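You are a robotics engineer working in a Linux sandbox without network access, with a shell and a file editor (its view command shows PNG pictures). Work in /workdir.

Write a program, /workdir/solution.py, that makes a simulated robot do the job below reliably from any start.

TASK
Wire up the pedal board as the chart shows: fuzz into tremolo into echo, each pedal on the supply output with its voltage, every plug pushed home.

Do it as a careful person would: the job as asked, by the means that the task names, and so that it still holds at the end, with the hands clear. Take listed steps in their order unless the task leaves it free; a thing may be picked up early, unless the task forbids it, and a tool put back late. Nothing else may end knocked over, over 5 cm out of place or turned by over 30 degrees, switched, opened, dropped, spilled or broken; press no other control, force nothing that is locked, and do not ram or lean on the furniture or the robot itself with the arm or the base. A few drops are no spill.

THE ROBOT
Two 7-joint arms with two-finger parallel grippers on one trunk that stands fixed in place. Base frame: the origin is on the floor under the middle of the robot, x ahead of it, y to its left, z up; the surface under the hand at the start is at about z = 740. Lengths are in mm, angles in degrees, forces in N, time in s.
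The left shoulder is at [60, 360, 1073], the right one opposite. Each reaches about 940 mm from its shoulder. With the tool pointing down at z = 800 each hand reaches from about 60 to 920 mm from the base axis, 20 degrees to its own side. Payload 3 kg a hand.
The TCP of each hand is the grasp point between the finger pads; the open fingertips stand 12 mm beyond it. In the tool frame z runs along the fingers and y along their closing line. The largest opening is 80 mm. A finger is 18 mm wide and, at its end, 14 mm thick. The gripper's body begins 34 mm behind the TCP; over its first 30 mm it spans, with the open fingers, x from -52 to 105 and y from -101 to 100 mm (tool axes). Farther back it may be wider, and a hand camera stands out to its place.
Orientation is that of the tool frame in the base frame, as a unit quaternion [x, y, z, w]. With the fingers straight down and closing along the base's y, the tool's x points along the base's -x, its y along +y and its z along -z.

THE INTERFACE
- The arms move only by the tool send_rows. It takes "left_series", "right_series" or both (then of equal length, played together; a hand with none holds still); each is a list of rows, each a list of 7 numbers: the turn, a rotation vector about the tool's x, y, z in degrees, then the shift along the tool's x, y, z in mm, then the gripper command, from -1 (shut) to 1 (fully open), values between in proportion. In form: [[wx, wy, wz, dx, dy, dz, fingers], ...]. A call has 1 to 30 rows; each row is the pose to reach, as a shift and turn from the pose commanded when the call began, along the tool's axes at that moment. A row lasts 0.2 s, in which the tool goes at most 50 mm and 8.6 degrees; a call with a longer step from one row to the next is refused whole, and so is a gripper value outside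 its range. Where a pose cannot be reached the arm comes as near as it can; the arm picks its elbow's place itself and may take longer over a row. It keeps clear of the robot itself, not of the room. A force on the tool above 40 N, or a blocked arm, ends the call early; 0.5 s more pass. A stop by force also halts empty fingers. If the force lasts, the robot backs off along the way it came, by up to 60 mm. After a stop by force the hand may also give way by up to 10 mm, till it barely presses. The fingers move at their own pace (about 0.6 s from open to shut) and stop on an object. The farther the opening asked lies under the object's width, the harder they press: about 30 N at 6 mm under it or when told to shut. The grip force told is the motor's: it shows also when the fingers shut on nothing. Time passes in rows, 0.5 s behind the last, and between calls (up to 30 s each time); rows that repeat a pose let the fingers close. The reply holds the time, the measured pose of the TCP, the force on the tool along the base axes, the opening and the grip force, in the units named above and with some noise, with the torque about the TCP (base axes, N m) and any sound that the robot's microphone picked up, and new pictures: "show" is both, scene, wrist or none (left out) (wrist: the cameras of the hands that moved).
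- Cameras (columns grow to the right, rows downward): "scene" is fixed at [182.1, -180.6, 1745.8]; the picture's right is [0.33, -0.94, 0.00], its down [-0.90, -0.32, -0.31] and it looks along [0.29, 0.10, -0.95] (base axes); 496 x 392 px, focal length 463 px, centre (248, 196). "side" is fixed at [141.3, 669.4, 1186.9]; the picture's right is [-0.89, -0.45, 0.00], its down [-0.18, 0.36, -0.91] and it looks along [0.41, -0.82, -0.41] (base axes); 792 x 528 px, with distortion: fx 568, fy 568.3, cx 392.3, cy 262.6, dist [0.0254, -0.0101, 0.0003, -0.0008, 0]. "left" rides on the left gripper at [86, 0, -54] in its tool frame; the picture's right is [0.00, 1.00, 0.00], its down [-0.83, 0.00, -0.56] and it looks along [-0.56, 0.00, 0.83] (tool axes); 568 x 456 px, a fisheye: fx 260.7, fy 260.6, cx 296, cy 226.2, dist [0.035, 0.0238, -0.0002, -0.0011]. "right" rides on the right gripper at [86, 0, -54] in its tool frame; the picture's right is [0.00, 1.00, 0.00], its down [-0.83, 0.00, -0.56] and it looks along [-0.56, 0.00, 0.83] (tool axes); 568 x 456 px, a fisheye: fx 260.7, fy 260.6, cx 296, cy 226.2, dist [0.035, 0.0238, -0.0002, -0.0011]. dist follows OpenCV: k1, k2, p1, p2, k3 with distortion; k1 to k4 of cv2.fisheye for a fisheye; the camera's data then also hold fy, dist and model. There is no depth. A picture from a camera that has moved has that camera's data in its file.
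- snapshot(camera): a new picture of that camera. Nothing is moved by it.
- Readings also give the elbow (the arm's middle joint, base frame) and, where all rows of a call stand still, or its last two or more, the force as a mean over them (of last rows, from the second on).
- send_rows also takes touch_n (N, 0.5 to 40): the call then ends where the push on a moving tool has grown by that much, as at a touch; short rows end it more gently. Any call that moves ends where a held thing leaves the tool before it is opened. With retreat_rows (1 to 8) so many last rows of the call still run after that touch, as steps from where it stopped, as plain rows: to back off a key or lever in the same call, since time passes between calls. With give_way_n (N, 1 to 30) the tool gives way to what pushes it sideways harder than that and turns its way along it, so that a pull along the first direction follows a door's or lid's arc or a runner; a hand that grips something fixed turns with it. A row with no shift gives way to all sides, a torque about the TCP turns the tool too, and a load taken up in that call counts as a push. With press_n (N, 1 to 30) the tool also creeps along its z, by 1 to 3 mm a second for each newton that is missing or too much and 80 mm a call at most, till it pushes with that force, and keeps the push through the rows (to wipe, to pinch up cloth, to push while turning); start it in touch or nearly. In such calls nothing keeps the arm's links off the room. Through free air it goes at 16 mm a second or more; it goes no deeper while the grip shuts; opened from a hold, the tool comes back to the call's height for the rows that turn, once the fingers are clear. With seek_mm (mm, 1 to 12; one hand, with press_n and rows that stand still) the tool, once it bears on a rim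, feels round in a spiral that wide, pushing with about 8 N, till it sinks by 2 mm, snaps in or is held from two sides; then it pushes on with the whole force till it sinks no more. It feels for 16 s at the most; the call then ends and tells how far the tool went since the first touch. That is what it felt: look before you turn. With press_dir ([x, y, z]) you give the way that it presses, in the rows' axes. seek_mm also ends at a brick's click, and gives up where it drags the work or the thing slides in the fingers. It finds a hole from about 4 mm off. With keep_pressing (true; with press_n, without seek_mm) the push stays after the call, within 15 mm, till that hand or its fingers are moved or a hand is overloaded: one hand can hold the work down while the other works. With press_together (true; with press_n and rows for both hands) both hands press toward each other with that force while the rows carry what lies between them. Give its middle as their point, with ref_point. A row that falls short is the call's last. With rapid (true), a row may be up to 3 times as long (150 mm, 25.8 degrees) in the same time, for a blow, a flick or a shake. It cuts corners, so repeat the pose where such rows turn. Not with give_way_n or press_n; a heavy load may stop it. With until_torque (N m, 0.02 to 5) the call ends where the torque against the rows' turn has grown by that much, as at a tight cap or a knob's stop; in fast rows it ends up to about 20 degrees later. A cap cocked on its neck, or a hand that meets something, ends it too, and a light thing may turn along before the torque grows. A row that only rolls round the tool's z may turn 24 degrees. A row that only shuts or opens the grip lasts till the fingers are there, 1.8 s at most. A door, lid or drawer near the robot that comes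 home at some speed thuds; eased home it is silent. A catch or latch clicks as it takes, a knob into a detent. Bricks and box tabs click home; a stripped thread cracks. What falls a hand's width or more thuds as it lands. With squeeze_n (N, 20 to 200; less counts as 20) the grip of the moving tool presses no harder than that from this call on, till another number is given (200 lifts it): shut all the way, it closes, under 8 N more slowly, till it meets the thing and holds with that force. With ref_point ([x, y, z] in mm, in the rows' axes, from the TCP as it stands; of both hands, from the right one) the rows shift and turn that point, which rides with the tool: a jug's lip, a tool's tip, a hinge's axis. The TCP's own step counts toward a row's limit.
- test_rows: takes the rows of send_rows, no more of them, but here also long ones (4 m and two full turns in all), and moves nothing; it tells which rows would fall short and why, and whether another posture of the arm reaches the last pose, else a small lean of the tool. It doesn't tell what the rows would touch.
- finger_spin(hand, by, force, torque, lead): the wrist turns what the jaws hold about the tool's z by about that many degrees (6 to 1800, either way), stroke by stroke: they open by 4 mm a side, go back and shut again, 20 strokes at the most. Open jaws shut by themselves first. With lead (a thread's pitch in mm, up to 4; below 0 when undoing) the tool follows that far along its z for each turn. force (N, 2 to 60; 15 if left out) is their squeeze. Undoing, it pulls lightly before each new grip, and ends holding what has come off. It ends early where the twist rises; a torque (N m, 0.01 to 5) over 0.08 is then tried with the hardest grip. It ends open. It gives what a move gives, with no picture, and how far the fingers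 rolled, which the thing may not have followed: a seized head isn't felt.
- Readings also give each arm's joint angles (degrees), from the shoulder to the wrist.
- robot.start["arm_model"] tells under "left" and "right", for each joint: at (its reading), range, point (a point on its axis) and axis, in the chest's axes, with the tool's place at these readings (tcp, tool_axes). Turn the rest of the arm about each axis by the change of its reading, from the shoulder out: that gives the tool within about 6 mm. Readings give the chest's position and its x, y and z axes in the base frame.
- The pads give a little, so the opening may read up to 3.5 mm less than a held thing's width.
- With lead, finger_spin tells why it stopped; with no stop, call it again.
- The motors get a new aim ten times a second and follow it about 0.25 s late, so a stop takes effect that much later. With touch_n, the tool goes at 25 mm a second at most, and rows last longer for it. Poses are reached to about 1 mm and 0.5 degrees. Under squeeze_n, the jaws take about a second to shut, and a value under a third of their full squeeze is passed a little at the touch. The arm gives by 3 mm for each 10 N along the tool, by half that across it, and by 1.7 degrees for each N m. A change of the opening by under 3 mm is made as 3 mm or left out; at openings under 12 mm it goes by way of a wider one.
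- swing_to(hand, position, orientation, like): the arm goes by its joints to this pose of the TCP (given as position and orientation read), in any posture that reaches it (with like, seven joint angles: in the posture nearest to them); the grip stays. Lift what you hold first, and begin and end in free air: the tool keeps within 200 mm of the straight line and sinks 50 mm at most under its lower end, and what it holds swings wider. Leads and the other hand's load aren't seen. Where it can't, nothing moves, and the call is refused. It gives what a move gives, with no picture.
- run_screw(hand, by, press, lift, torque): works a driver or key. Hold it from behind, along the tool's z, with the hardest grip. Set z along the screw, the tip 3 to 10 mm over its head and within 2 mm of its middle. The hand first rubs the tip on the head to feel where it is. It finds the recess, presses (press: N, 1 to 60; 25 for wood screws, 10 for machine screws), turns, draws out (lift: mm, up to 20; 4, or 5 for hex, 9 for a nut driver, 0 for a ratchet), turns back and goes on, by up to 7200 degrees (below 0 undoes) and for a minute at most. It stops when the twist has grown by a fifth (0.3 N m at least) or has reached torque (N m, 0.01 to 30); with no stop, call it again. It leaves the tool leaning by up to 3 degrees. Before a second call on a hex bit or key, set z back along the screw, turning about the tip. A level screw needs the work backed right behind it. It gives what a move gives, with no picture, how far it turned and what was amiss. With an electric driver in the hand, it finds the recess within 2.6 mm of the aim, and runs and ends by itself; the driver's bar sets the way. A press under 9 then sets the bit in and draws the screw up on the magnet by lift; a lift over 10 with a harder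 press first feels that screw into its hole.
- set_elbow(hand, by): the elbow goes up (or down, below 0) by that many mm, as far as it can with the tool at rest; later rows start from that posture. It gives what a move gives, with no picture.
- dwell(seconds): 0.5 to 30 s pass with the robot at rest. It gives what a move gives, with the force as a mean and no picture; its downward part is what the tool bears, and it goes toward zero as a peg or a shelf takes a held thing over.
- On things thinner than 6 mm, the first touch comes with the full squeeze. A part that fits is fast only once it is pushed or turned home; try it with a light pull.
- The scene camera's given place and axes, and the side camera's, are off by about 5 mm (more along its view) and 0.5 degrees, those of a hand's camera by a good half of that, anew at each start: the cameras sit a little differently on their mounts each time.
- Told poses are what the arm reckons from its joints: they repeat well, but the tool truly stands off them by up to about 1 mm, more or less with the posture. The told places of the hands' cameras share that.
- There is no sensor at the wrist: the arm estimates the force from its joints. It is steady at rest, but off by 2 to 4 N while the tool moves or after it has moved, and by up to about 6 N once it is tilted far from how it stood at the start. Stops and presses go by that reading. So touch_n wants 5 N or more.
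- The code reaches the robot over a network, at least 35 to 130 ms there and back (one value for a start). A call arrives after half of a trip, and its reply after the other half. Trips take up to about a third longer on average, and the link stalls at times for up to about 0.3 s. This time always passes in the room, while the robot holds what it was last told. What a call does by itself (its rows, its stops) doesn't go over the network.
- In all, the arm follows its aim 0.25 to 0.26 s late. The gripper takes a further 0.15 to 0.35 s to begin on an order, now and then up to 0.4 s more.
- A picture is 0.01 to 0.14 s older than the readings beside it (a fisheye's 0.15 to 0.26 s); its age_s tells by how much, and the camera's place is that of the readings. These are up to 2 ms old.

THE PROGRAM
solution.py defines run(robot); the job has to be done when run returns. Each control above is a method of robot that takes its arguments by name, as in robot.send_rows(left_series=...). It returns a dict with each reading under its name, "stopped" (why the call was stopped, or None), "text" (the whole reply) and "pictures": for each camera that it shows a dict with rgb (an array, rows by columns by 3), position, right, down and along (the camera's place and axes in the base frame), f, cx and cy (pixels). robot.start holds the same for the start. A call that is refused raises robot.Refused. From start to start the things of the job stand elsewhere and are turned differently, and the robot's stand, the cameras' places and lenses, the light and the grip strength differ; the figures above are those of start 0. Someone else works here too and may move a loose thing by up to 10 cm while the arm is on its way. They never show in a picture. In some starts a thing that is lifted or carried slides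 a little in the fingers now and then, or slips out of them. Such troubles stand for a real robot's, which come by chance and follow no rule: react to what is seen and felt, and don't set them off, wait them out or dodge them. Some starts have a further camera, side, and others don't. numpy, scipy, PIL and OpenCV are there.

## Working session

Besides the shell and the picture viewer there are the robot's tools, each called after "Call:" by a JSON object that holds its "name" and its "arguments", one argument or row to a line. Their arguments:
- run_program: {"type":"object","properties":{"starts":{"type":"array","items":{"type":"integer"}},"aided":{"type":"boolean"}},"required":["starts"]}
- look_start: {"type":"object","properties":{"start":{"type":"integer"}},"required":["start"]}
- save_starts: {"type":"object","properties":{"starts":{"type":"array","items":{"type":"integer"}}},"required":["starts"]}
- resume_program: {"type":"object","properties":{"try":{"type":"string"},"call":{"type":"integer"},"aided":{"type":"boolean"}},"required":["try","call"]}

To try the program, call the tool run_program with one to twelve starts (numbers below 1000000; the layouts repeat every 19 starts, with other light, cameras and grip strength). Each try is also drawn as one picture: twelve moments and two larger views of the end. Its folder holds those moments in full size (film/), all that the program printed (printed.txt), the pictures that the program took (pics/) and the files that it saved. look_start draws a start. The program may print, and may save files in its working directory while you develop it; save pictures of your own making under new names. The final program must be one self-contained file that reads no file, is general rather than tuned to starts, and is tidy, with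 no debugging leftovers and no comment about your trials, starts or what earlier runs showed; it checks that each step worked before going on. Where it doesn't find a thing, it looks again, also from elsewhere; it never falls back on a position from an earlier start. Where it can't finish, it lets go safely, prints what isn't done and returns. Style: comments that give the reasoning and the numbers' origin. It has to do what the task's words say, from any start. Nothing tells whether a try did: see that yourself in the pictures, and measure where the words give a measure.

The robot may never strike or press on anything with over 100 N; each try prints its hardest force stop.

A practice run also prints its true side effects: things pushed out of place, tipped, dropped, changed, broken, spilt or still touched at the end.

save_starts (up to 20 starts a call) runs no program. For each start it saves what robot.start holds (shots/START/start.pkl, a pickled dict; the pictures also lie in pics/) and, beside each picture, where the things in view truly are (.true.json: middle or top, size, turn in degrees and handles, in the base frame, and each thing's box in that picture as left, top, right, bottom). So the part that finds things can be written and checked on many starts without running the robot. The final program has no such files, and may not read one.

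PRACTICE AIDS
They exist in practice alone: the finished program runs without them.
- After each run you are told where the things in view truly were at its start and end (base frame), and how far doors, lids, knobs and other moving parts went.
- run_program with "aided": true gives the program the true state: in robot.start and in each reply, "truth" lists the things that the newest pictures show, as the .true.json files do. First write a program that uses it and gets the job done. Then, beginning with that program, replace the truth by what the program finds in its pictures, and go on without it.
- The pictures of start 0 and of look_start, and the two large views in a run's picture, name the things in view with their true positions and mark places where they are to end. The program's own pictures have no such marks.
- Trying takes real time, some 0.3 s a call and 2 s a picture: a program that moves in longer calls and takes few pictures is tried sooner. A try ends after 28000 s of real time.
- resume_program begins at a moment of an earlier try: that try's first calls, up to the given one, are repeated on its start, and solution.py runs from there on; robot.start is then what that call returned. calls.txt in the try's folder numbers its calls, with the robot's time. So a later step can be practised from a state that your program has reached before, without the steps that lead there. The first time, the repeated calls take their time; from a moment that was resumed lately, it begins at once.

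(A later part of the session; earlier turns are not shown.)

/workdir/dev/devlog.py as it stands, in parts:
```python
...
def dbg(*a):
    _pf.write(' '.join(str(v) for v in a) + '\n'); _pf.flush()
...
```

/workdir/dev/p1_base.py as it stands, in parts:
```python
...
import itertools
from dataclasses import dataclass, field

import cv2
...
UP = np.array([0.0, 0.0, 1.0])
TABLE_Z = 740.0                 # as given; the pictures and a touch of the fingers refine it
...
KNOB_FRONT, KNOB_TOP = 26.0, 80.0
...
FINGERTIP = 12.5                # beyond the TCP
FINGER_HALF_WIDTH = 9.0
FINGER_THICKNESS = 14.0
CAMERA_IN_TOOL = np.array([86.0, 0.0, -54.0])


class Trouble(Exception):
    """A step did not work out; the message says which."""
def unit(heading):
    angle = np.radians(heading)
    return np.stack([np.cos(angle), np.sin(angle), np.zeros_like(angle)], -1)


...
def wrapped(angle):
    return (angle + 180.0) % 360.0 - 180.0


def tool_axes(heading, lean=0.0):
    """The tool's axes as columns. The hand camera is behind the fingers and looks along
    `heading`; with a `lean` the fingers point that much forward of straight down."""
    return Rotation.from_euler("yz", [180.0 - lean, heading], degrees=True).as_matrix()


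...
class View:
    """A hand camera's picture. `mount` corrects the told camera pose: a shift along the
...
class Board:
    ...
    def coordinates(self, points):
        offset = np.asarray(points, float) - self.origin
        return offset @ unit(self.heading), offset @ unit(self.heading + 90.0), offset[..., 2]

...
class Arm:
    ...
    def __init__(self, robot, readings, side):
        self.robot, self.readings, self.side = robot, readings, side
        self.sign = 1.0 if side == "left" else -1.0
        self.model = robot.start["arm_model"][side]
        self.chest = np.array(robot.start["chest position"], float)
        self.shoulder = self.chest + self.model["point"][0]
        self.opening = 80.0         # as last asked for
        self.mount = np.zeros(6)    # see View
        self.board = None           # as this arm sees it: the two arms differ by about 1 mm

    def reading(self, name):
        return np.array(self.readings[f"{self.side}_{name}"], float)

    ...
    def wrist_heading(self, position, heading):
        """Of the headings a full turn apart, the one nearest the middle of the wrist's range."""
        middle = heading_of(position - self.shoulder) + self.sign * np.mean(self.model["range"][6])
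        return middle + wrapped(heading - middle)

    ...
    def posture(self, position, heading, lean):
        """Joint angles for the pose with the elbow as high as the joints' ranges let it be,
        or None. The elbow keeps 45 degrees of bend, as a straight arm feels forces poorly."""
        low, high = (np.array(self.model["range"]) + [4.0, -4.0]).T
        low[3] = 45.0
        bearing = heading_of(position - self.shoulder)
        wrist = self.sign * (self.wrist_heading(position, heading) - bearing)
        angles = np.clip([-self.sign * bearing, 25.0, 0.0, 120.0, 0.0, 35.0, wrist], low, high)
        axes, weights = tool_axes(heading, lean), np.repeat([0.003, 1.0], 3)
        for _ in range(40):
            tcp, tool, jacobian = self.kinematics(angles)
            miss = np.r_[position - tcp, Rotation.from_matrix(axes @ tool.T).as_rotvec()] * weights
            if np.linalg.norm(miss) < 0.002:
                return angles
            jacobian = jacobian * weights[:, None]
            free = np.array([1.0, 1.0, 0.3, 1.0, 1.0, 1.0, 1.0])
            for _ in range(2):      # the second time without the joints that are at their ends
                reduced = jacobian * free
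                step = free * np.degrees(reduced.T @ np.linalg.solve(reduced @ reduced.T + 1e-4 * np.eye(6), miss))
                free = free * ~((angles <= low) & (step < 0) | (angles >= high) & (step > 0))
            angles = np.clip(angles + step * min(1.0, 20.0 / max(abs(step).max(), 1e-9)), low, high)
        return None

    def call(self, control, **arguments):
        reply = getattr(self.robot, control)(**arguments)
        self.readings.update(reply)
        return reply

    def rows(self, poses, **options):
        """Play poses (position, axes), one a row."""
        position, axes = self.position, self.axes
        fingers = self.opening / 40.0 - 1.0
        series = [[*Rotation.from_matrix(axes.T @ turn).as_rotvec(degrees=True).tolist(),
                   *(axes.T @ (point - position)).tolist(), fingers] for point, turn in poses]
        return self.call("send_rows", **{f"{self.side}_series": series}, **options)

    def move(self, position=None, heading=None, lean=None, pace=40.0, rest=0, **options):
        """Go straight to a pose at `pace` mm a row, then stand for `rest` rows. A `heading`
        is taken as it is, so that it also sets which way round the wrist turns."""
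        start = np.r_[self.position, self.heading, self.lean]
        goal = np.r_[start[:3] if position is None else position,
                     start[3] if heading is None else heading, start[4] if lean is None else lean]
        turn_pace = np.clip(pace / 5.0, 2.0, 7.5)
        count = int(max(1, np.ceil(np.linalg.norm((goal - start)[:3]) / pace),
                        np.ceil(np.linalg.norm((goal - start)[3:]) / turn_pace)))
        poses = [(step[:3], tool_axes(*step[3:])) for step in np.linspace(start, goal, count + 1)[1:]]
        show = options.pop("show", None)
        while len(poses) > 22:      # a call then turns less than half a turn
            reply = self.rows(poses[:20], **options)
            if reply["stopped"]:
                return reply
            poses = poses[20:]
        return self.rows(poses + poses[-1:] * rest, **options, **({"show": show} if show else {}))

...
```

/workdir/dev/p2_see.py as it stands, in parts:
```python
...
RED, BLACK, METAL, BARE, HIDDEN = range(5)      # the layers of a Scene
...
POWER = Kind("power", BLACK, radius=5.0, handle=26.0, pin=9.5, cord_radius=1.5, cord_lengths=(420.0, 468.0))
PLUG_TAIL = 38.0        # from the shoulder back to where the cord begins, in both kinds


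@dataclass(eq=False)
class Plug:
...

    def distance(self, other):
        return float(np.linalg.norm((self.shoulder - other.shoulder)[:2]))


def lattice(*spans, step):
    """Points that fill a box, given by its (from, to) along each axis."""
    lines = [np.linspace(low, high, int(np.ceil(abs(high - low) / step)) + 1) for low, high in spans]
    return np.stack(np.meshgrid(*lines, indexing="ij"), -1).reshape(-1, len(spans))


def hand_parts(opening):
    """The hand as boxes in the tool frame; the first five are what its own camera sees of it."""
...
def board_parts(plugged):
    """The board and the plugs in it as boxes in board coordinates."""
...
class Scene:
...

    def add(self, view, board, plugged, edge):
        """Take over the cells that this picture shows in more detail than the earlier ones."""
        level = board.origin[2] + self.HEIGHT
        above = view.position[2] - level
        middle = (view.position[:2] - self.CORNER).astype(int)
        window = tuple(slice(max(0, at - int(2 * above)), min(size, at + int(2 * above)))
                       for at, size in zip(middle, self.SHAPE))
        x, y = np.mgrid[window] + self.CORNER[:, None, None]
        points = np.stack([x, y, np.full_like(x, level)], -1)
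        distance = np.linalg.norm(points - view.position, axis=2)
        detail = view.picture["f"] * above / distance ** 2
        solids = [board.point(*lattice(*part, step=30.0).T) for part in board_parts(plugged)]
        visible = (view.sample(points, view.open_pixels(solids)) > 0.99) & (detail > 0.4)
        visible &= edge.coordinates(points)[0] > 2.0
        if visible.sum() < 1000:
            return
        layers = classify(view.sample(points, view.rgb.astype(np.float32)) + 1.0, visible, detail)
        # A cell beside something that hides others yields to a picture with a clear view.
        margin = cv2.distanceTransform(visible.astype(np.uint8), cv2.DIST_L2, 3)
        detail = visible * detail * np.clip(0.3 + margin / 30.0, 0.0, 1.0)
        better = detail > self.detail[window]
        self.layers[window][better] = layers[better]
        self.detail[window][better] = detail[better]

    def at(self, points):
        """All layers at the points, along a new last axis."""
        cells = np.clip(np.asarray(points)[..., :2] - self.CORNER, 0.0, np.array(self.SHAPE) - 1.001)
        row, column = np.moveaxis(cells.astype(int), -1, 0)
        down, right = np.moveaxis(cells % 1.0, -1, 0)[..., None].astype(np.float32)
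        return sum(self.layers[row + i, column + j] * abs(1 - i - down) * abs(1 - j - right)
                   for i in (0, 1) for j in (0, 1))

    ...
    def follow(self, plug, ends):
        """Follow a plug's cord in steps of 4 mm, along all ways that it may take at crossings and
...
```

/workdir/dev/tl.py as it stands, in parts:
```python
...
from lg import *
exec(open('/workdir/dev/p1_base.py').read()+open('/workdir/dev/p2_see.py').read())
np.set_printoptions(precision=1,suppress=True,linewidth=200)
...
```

View /workdir/view/a.png

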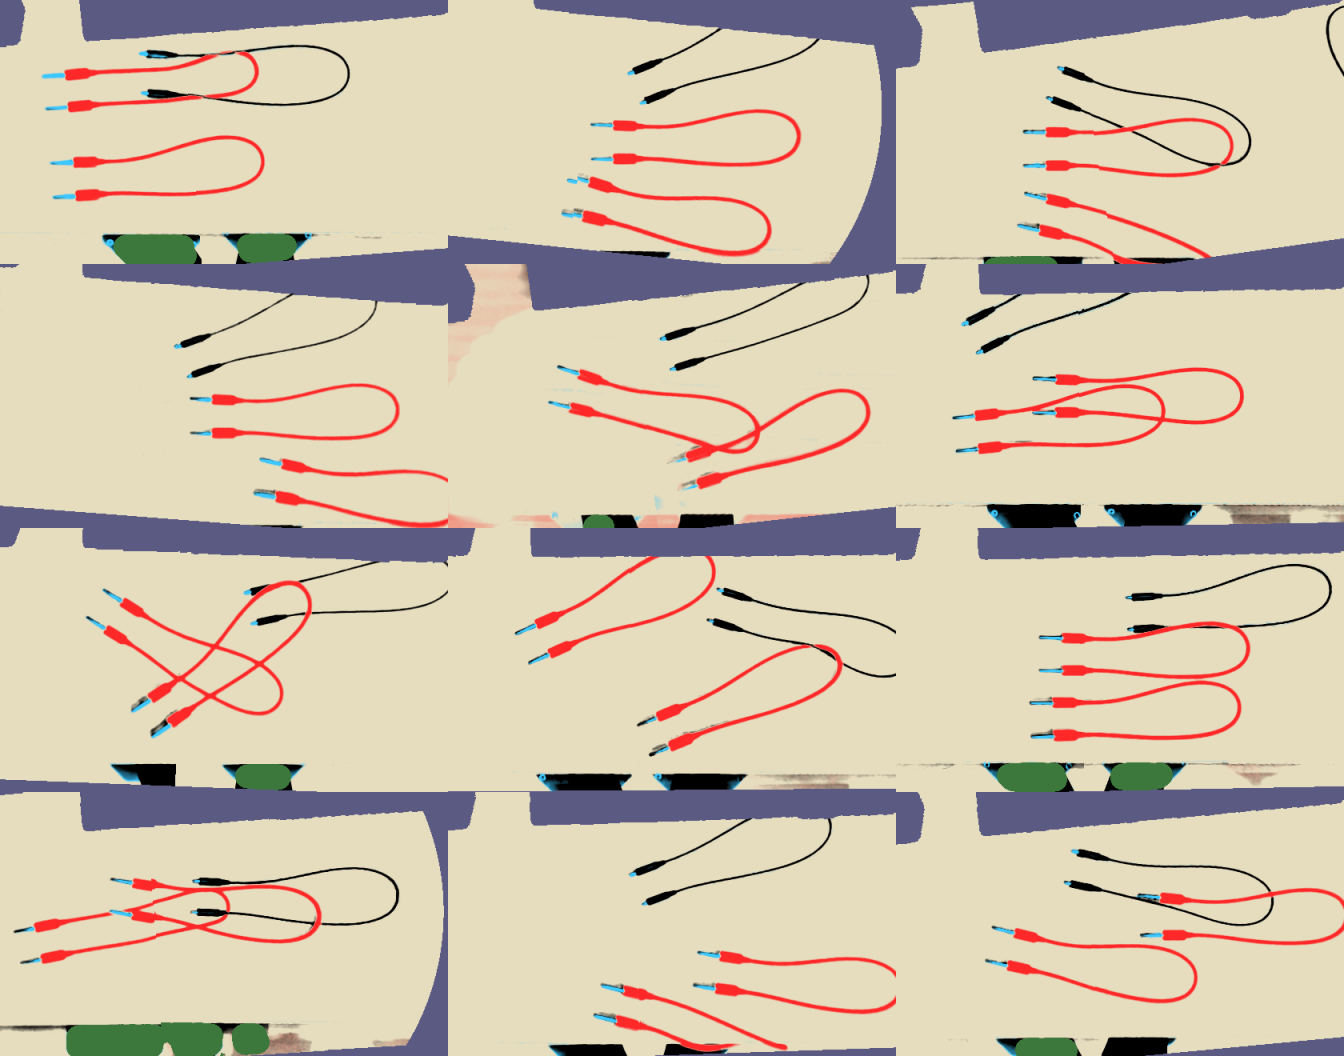

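```bash
cd /workdir; python3 - <<'E'
s=open('dev/p1_base.py').read()
s=s.replace("from dataclasses import dataclass, field\n","from dataclasses import dataclass, replace\n")
s=s.replace("CAMERA_IN_TOOL = np.array([86.0, 0.0, -54.0])\n","")
s=s.replace('''        self.board = None           # as this arm sees it: the two arms differ by about 1 mm
''','''        self.table = TABLE_Z        # as this arm measures it: the two differ by about 1 mm
''')
s=s.replace("[4.0, -4.0]).T","[6.0, -6.0]).T").replace("free = np.array([1.0, 1.0, 0.3, 1.0, 1.0, 1.0, 1.0])","free = np.array([1.0, 1.0, 0.2, 1.0, 1.0, 1.0, 1.0])")
old=s[s.index("    def move(self, position=None"):]
new='''    def roughly_reaches(self, positions, headings):
        """A quick test for many low poses, on the safe side of what `posture` finds."""
        x, y = (positions - self.shoulder)[..., :2].T
        wrist = wrapped(headings - np.degrees(np.arctan2(y, x)) - self.sign * np.mean(self.model["range"][6]))
        return (np.hypot(x, y) > 320.0) & (np.hypot(x, y) < 765.0) & (abs(wrist) < 145.0)

    def move(self, position=None, heading=None, lean=None, pace=40.0, rest=0, **options):
        """Go straight to a pose at `pace` mm a row, then stand for `rest` rows. A `heading`
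        is taken as it is, so that it also sets which way round the wrist turns."""
        start = np.r_[self.position, self.heading, self.lean]
        goal = np.r_[start[:3] if position is None else position,
                     start[3] if heading is None else heading, start[4] if lean is None else lean]
        turn_pace = np.clip(pace / 5.0, 2.0, 7.5)
        count = int(max(1, np.ceil(np.linalg.norm((goal - start)[:3]) / pace),
                        np.ceil(np.linalg.norm((goal - start)[3:]) / turn_pace)))
        steps = np.linspace(start, goal, count + 1)
        # The way bends round the shoulder, so as to come no nearer to it than its ends are.
        outward = steps[:, :2] - self.shoulder[:2]
        radii = np.linalg.norm(outward, axis=1, keepdims=True)
        steps[:, :2] += outward * np.clip(min(radii[0], radii[-1], 340.0) / radii - 1.0, 0.0, 0.2)
        poses = [(step[:3], tool_axes(*step[3:])) for step in steps[1:]]
        show = options.pop("show", None)
        while len(poses) > 22:      # a call then turns less than half a turn
            reply = self.rows(poses[:20], **options)
            if reply["stopped"]:
                return reply
            poses = poses[20:]
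        return self.rows(poses + poses[-1:] * rest, **options, **({"show": show} if show else {}))

    def go(self, position, heading=None, lean=None, **options):
        """A move that has to arrive."""
        axes = tool_axes(self.heading if heading is None else heading, self.lean if lean is None else lean)
        reply = self.move(position, heading, lean, **options)
        if (np.linalg.norm(self.position - position) > 4.0
                or Rotation.from_matrix(axes.T @ self.axes).magnitude() > np.radians(3.0)):
            raise Trouble(f"the {self.side} hand did not arrive: {reply['stopped'] or 'out of reach'}")
        return reply

    def rise(self, height=HOVER):
        if self.position[2] < self.table + height - 3.0:
            self.move(np.r_[self.position[:2], self.table + height], pace=25.0)

    def travel(self, position, heading, lean=0.0, **options):
        """Go to a pose above everything, by a way above everything."""
        self.rise()
        return self.go(position, self.wrist_heading(position, heading), lean, **options)

    def raise_elbow(self):
        """The arm lets its elbow drift sideways from move to move, which costs the wrist its
        range. An empty hand takes the upright posture again, high above the table."""
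        wanted = self.posture(self.position, self.heading, self.lean)
        if wanted is None or abs(self.reading("joint angles")[2] - wanted[2]) < 30.0:
            return
        dbg('    elbow', self.side, self.reading("joint angles"), wanted)
        self.rise(180.0)
        try:
            self.call("swing_to", hand=self.side, position=self.position.tolist(),
                      orientation=self.reading("orientation").tolist(), like=wanted.tolist())
        except self.robot.Refused:
            dbg('    refused')
            self.call("set_elbow", hand=self.side, by=300.0)
        dbg('      ->', self.reading("joint angles"))

    def park(self):
        """Out to this arm's own side, where the other one has the table to itself."""
        self.rise(180.0)
        self.move(np.array([380.0, self.sign * 620.0, self.table + 310.0]), 0.0, 0.0)
        self.raise_elbow()

    def fingers(self, opening):
        """Open to that width, or shut for 0; the rows give the fingers their second."""
        self.opening = opening
        return self.rows([(self.position, self.axes)] * 4)

    def look(self, position, heading, lean=0.0, pace=40.0):
        """Travel to a pose and take a picture. A picture is up to 0.26 s older than the camera
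        pose told with it, hence the rest."""
        reply = self.travel(position, heading, lean, pace=pace, rest=3, show="wrist")
        if self.side not in reply["pictures"]:
            reply = self.call("snapshot", camera=self.side)
        hand = [lattice(*part, step=10.0) @ self.axes.T + self.position
                for part in hand_parts(self.reading("opening"))[:5]]
        return View(reply["pictures"][self.side], self.mount, hand)
'''
s=s.replace(old,new)
s=s.replace("FINGER_THICKNESS = 14.0\n","FINGER_THICKNESS = 14.0\nHOVER = 102.0                   # with the TCP this high, the whole hand clears the knobs\n")
open('dev/p1_base.py','w').write(s)
s=open('dev/p2_see.py').read()
s=s.replace('''    def distance(self, other):
        return float(np.linalg.norm((self.shoulder - other.shoulder)[:2]))
''','''    def distance(self, other):
        return float(np.linalg.norm((self.shoulder - other.shoulder)[:2]))

    def covers(self, points, margin, tail=PLUG_TAIL):
        """Which points lie within `margin` of the plug, seen from above."""
        offset = points - self.shoulder
        along, across = offset @ unit(self.heading), abs(offset @ unit(self.heading + 90.0))
        radius = np.where(along > margin, PIN_RADIUS, self.kind.radius)
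        return (along > -tail - margin) & (along < self.kind.pin + margin) & (across < radius + margin)
''')
s=s.replace("in both kinds\n","in both kinds\nPIN_RADIUS = 3.2\n")
s=s.replace('''    def add(self, view, board, plugged, edge):
        """Take over the cells that this picture shows in more detail than the earlier ones."""''','''    def add(self, view, board, plugged, edge):
        """Take over the cells that this picture shows in more detail than the earlier ones."""''')
open('dev/p2_see.py','w').write(s)
E
cat > dev/p3_plan.py <<'E'


@dataclass(eq=False)
class Lead:
    kind: Kind
    ends: list              # the plugs that are not in a jack, as last known; None if never seen
    jacks: tuple = ()       # its two jacks, once a plug is in one of them


def identify(leads, found, scene, board, plugged):
    """Share the plugs found out among the loose ends of the leads of one kind: a list for each
    lead, with None for an end that is not seen. Most plugs lie where they lay before; where
    both ends of a lead are loose and either has moved, the cord between them has to be there."""
    slots = [(lead, end) for lead in leads for end in lead.ends]
    found = found[:len(slots) + 1]
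    options = found + [None] * max(1, len(slots) - len(found))
    traces = {}

    def single(lead, end, plug):
        if plug is None:
            return 70.0
        cost = 20.0 * max(0.0, 1.0 - plug.score)
        if end is not None:
            shift = plug.distance(end)
            cost += 2.0 * min(shift, 8.0) + 0.08 * shift + 0.03 * abs(wrapped(plug.heading - end.heading))
        for jack in plugged.intersection(lead.jacks):
            span = np.linalg.norm(plug.point(-PLUG_TAIL) - board.jack(jack))
            cost += max(0.0, span - lead.kind.cord_lengths[1] - PLUG_TAIL)
        return cost

    def paired(lead, one, other):
        if one is None or other is None:
            return 25.0
        if None not in lead.ends and max(one.distance(lead.ends[0]), other.distance(lead.ends[1])) < 8.0:
            return 0.0
        for plug in (one, other):
            if plug not in traces:
                traces[plug] = dict(zip(found, scene.follow(plug, found)))
        # A lead that nobody has touched is folded in two, with its plugs side by side.
        folded = 0.3 * min(one.distance(other), 150.0) if None in lead.ends else 0.0
        return min(traces[one][other], 70.0) / 2 + min(traces[other][one], 70.0) / 2 + folded

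    singles = np.array([[single(*slot, plug) for plug in options] for slot in slots])
    choices = np.array(list(itertools.permutations(range(len(options)), len(slots))))
    bounds = singles[np.arange(len(slots)), choices].sum(1)
    least, best = np.inf, None
    for index in bounds.argsort():
        if bounds[index] >= least:
            break
        chosen = iter(options[i] for i in choices[index])
        shares = [[next(chosen) for _ in lead.ends] for lead in leads]
        cost = bounds[index] + sum(paired(lead, *share) for lead, share in zip(leads, shares) if len(share) == 2)
        if cost < least:
            least, best = cost, shares
    dbg('  identify', leads[0].kind.name, len(found), 'of', len(slots), 'cost', round(least), 'traces', len(traces))
    return best


# ---------------------------------------------------------------------------------------------
# Planning
# ---------------------------------------------------------------------------------------------
PLUG_IN, LAY_ASIDE, SWEEP = "plug in", "lay aside", "sweep"
GRIP_AT = -15.0     # along the handle: the fingers then end 5 mm short of the jack
SKIM = 1.7          # of the fingertips over the table; they still reach well under a plug's axis
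PLAY = 3.0          # between an open finger and the plug
SEAT = -1.0         # a of the shoulder of a plug that is home: the ring's thickness


@dataclass
class Move:
    """Something to do to a plug. The pose is the hand's once it is down at the table."""
    cost: float
    purpose: str
    position: np.ndarray
    heading: float
    lean: float
    opening: float = 0.0
    along: float = GRIP_AT      # where the fingers take the plug
    push: np.ndarray = None     # the way of a sweep
    arm: Arm = None


def skimming(point, heading, lean, table):
    """The TCP with the fingertips just over the table and their middle line through `point`."""
    tilt = np.radians(lean)
    height = FINGERTIP * np.cos(tilt) + FINGER_HALF_WIDTH * abs(np.sin(tilt)) + SKIM
    return point + (table + height - point[2]) * (UP - np.tan(tilt) * unit(heading))


class Planner:
    """Finds the best next move that brings one plug toward one jack. The hand's body is 200 mm
    wide and lower than the pedals when the fingers are at the table, so a plug that lies along
    the board can't be taken square: it is taken aslant and laid aside, or swept out first."""

    def __init__(self, job, plug, jack):
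        self.job, self.plug, self.jack = job, plug, jack
        self.board, self.table = job.board, job.board.origin[2]
        self.others = [other for other in job.lying if other.distance(plug) > 4.0]
        self.solids = np.array(board_parts(job.plugged))
        self.solids[:, 2, 0] = -100.0       # the hand comes from above, so it can't get under any

    def clutter(self, points, cell):
        """What lies under points of `cell` mm2 each, as mm2 of cord; summed along the last axis."""
        seen = self.job.scene.at(points)
        amount = (seen[..., [RED, BLACK]].max(-1) > 0.5) + 0.15 * (1.0 - seen[..., :HIDDEN].sum(-1)).clip(0.0)
        amount *= ~self.plug.covers(points, 2.0, tail=PLUG_TAIL + 8.0)
        for other in self.others:
            amount += 6.0 * other.covers(points, 1.0)
        return cell * amount.sum(-1)

    def footprint(self, point, heading, opening):
        """The clutter under and between the fingers."""
        half = opening / 2 + FINGER_THICKNESS + 1.0
        along, across = lattice((-10.0, 10.0), (-half, half), step=2.0).T[..., None]
        return self.clutter(point + along * unit(heading) + across * unit(heading + 90.0), 3.6)

    def clear(self, position, heading, lean, opening):
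        """Whether the hand keeps 3 mm from the board and from the plugs in it."""
        parts = np.concatenate([lattice(*part, step=7.0) for part in hand_parts(opening)])
        points = np.stack(self.board.coordinates(parts @ tool_axes(heading, lean).T + position), -1)
        points = points[(points[:, 0] > -PLUG_TAIL - 5.0) & (points[:, 2] < KNOB_TOP + 5.0)][:, None]
        outside = np.maximum(np.maximum(self.solids[..., 0] - points, points - self.solids[..., 1]), 0.0)
        return np.linalg.norm(outside, axis=2).min(initial=np.inf) > 3.0

    def inserts(self, arm, lean):
        """Whether the arm gets to the jack with a plug that it took at this lean."""
        return self.job.reaches(arm, self.board.jack(self.jack) - 15.0 * unit(self.board.heading), self.board.heading, lean)

    def grips(self):
        plug, kind = self.plug, self.plug.kind
        along, across = lattice((2.0, kind.pin + 2.0), (-7.0, 7.0), step=2.0).T
        at_pin = self.clutter(plug.point(along, across), 3.6)
        places = [(GRIP_AT, 0.0), (-9.0, 0.3), (-22.0, 0.3), (kind.pin / 2, 1.0), (kind.pin - 1.0, 2.0), (-34.0, 2.0)]
        for (along, off_handle), slant in itertools.product(places, (0, 15, -15, 30, -30, 45, -45)):
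            if abs(slant) > 15 and along != GRIP_AT:    # the pads' edges would miss the plug
                continue
            radius = PIN_RADIUS if along > 10.0 else kind.radius
            width = (2 * radius + 2 * FINGER_HALF_WIDTH * np.sin(np.radians(abs(slant)))) / np.cos(np.radians(slant))
            opening, point = width + 2 * PLAY, plug.point(along)
            clutter = self.footprint(point, plug.heading + slant, opening)
            for turn, lean in itertools.product((0.0, 180.0), (0.0, 10.0, 20.0, -10.0)):
                heading = plug.heading + slant + turn
                move = Move(off_handle + clutter / 25.0 + abs(slant) / 30.0 + abs(lean) / 25.0, PLUG_IN,
                            skimming(point, heading, lean, self.table), heading, lean, opening, along)
                if along == GRIP_AT and abs(slant) <= 15 and turn == 0.0 and 0.0 <= lean <= 10.0:
                    yield replace(move, cost=move.cost + (clutter + at_pin) / 25.0)
                yield replace(move, cost=move.cost + 3.0, purpose=LAY_ASIDE)

    def sweeps(self):
        """The shut fingers come down beside the plug and push it to where it can be taken."""
        plug, kind = self.plug, self.plug.kind
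        for side, slant in itertools.product((90.0, -90.0), (0.0, 25.0, -25.0)):
            way = plug.heading + side + slant
            for length in np.arange(30.0, 131.0, 10.0):
                moved = replace(plug, shoulder=plug.shoulder + length * unit(way))
                goal = moved.point(GRIP_AT)
                if self.clear(skimming(goal + 12.0 * unit(self.board.heading), plug.heading, 0.0, self.table),
                              plug.heading, 0.0, 20.0):
                    break
            else:
                continue
            if self.job.edge.coordinates(goal)[0] < 70.0:
                continue
            along, across = lattice((-PLUG_TAIL, kind.pin), (kind.radius, length + 25.0), step=3.0).T[..., None]
            in_the_way = self.clutter(plug.point(along[:, 0]) + across * unit(way), 9.0)
            for along, off_middle in ((-13.0, 0.0), (-26.0, 0.7), (kind.pin / 2, 1.5)):
                radius = PIN_RADIUS if along > 12.0 else kind.radius
                for play in (4.0, 1.5):
                    gap = ((radius + play + FINGER_THICKNESS * np.sin(np.radians(abs(slant))))
                           / np.cos(np.radians(slant)) + FINGER_HALF_WIDTH)
                    point = plug.point(along) - gap * unit(way)
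                    cost = (3.3 + off_middle + length / 100.0 + abs(slant) / 60.0 + (4.0 - play) / 8.0
                            + self.footprint(point, way, 0.0) / 40.0 + min(in_the_way / 400.0, 4.0))
                    for turn, lean in ((180.0, 0.0), (180.0, 10.0), (180.0, 20.0), (0.0, 0.0), (0.0, -10.0), (0.0, -20.0)):
                        yield Move(cost + abs(lean) / 50.0, SWEEP, skimming(point, way + turn, lean, self.table),
                                   way + turn, lean, along=along, push=(length + play) * unit(way))

    def best(self):
        """The cheapest move that an arm can make, or None. Moves like one that has gone wrong
        cost more, and so does the arm that would first have to come out."""
        moves = []
        for move in itertools.chain(self.grips(), self.sweeps()):
            for failed in self.job.failed:
                if np.linalg.norm(failed.position - move.position) < 8.0 and failed.purpose == move.purpose:
                    move.cost += 3.0 if abs(wrapped(failed.heading - move.heading)) < 10.0 else 1.0
            moves += [replace(move, arm=arm, cost=move.cost + 0.6 * (arm is not self.job.arm)) for arm in self.job.arms]
        for move in sorted(moves, key=lambda move: move.cost):
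            poses = [(position, move.heading, move.lean)
                     for position in [move.position] + ([move.position + move.push] if move.purpose == SWEEP else [])]
            if (all(self.job.reaches(move.arm, *pose) and self.clear(*pose, move.opening + 4.0) for pose in poses)
                    and (move.purpose != PLUG_IN or self.inserts(move.arm, move.lean))):
                return move
        return None

    def resting_place(self, move, anchor):
        """Where to lay down the plug that `move` has taken: on bare table, and so that an arm
        that reaches the jack can take it square. Gives the hand's pose and the plug."""
        plug, arm, job = self.plug, move.arm, self.job
        turn = 180.0 * (abs(wrapped(move.heading - plug.heading)) > 90.0)
        takers = [other for other in job.arms if self.inserts(other, 0.0) or self.inserts(other, 10.0)] or job.arms
        spots = lattice((-240.0, -100.0), (-480.0, 320.0), (0.0, 330.0), step=np.array([20.0, 20.0, 30.0]))
        points, headings = self.board.point(*spots.T[:2], plug.kind.radius), self.board.heading + spots[:, 2]
        shoulders = points - GRIP_AT * unit(headings)
        tails = shoulders - PLUG_TAIL * unit(headings)
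        good = (arm.roughly_reaches(points, headings + turn)
                & np.any([other.roughly_reaches(points, headings) for other in takers], axis=0)
                & (np.minimum(job.edge.coordinates(points)[0], job.edge.coordinates(tails)[0]) > 60.0))
        if anchor is not None:
            good &= np.linalg.norm(tails - anchor, axis=1) < 340.0
        points, headings, shoulders = points[good], headings[good], shoulders[good]
        along, across = lattice((-PLUG_TAIL - 10.0, plug.kind.pin + 8.0), (-30.0, 30.0), step=3.0).T[..., None]
        around = shoulders[:, None] + along * unit(headings)[:, None] + across * unit(headings + 90.0)[:, None]
        turns = np.array([abs(arm.wrist_heading(point, heading + turn) - arm.heading)
                          for point, heading in zip(points, headings)])
        shifts = shoulders - plug.shoulder
        # A plug that is moved tail first piles up its cord beside it.
        costs = (self.clutter(around, 9.0) / 150.0 + np.linalg.norm(shifts, axis=1) / 100.0 + turns / 90.0
                 + np.maximum(-shifts @ unit(plug.heading) - 20.0, 0.0) / 80.0)
        for index in costs.argsort():
            laid = Plug(plug.kind, shoulders[index], headings[index])
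            heading = laid.heading + turn
            position = skimming(laid.point(move.along), heading, move.lean, self.table)
            square = skimming(points[index] + 15.0 * unit(self.board.heading), laid.heading, 0.0, self.table)
            if (self.clear(square, laid.heading, 0.0, 20.0) and self.clear(position, heading, move.lean, 30.0)
                    and job.reaches(arm, position, heading, move.lean)):
                return position, heading, laid
        return move.position, move.heading, plug
E
python3 - <<'E'
s=open('/workdir/dev/p2_see.py').read()
s=s.replace('''    lines = [np.linspace(low, high, int(np.ceil(abs(high - low) / step)) + 1) for low, high in spans]
''','''    lines = [np.linspace(low, high, int(np.ceil(abs(high - low) / most)) + 1)
             for (low, high), most in zip(spans, np.broadcast_to(step, len(spans)))]
''')
open('/workdir/dev/p2_see.py','w').write(s)
E
```

```text
(no output)
```

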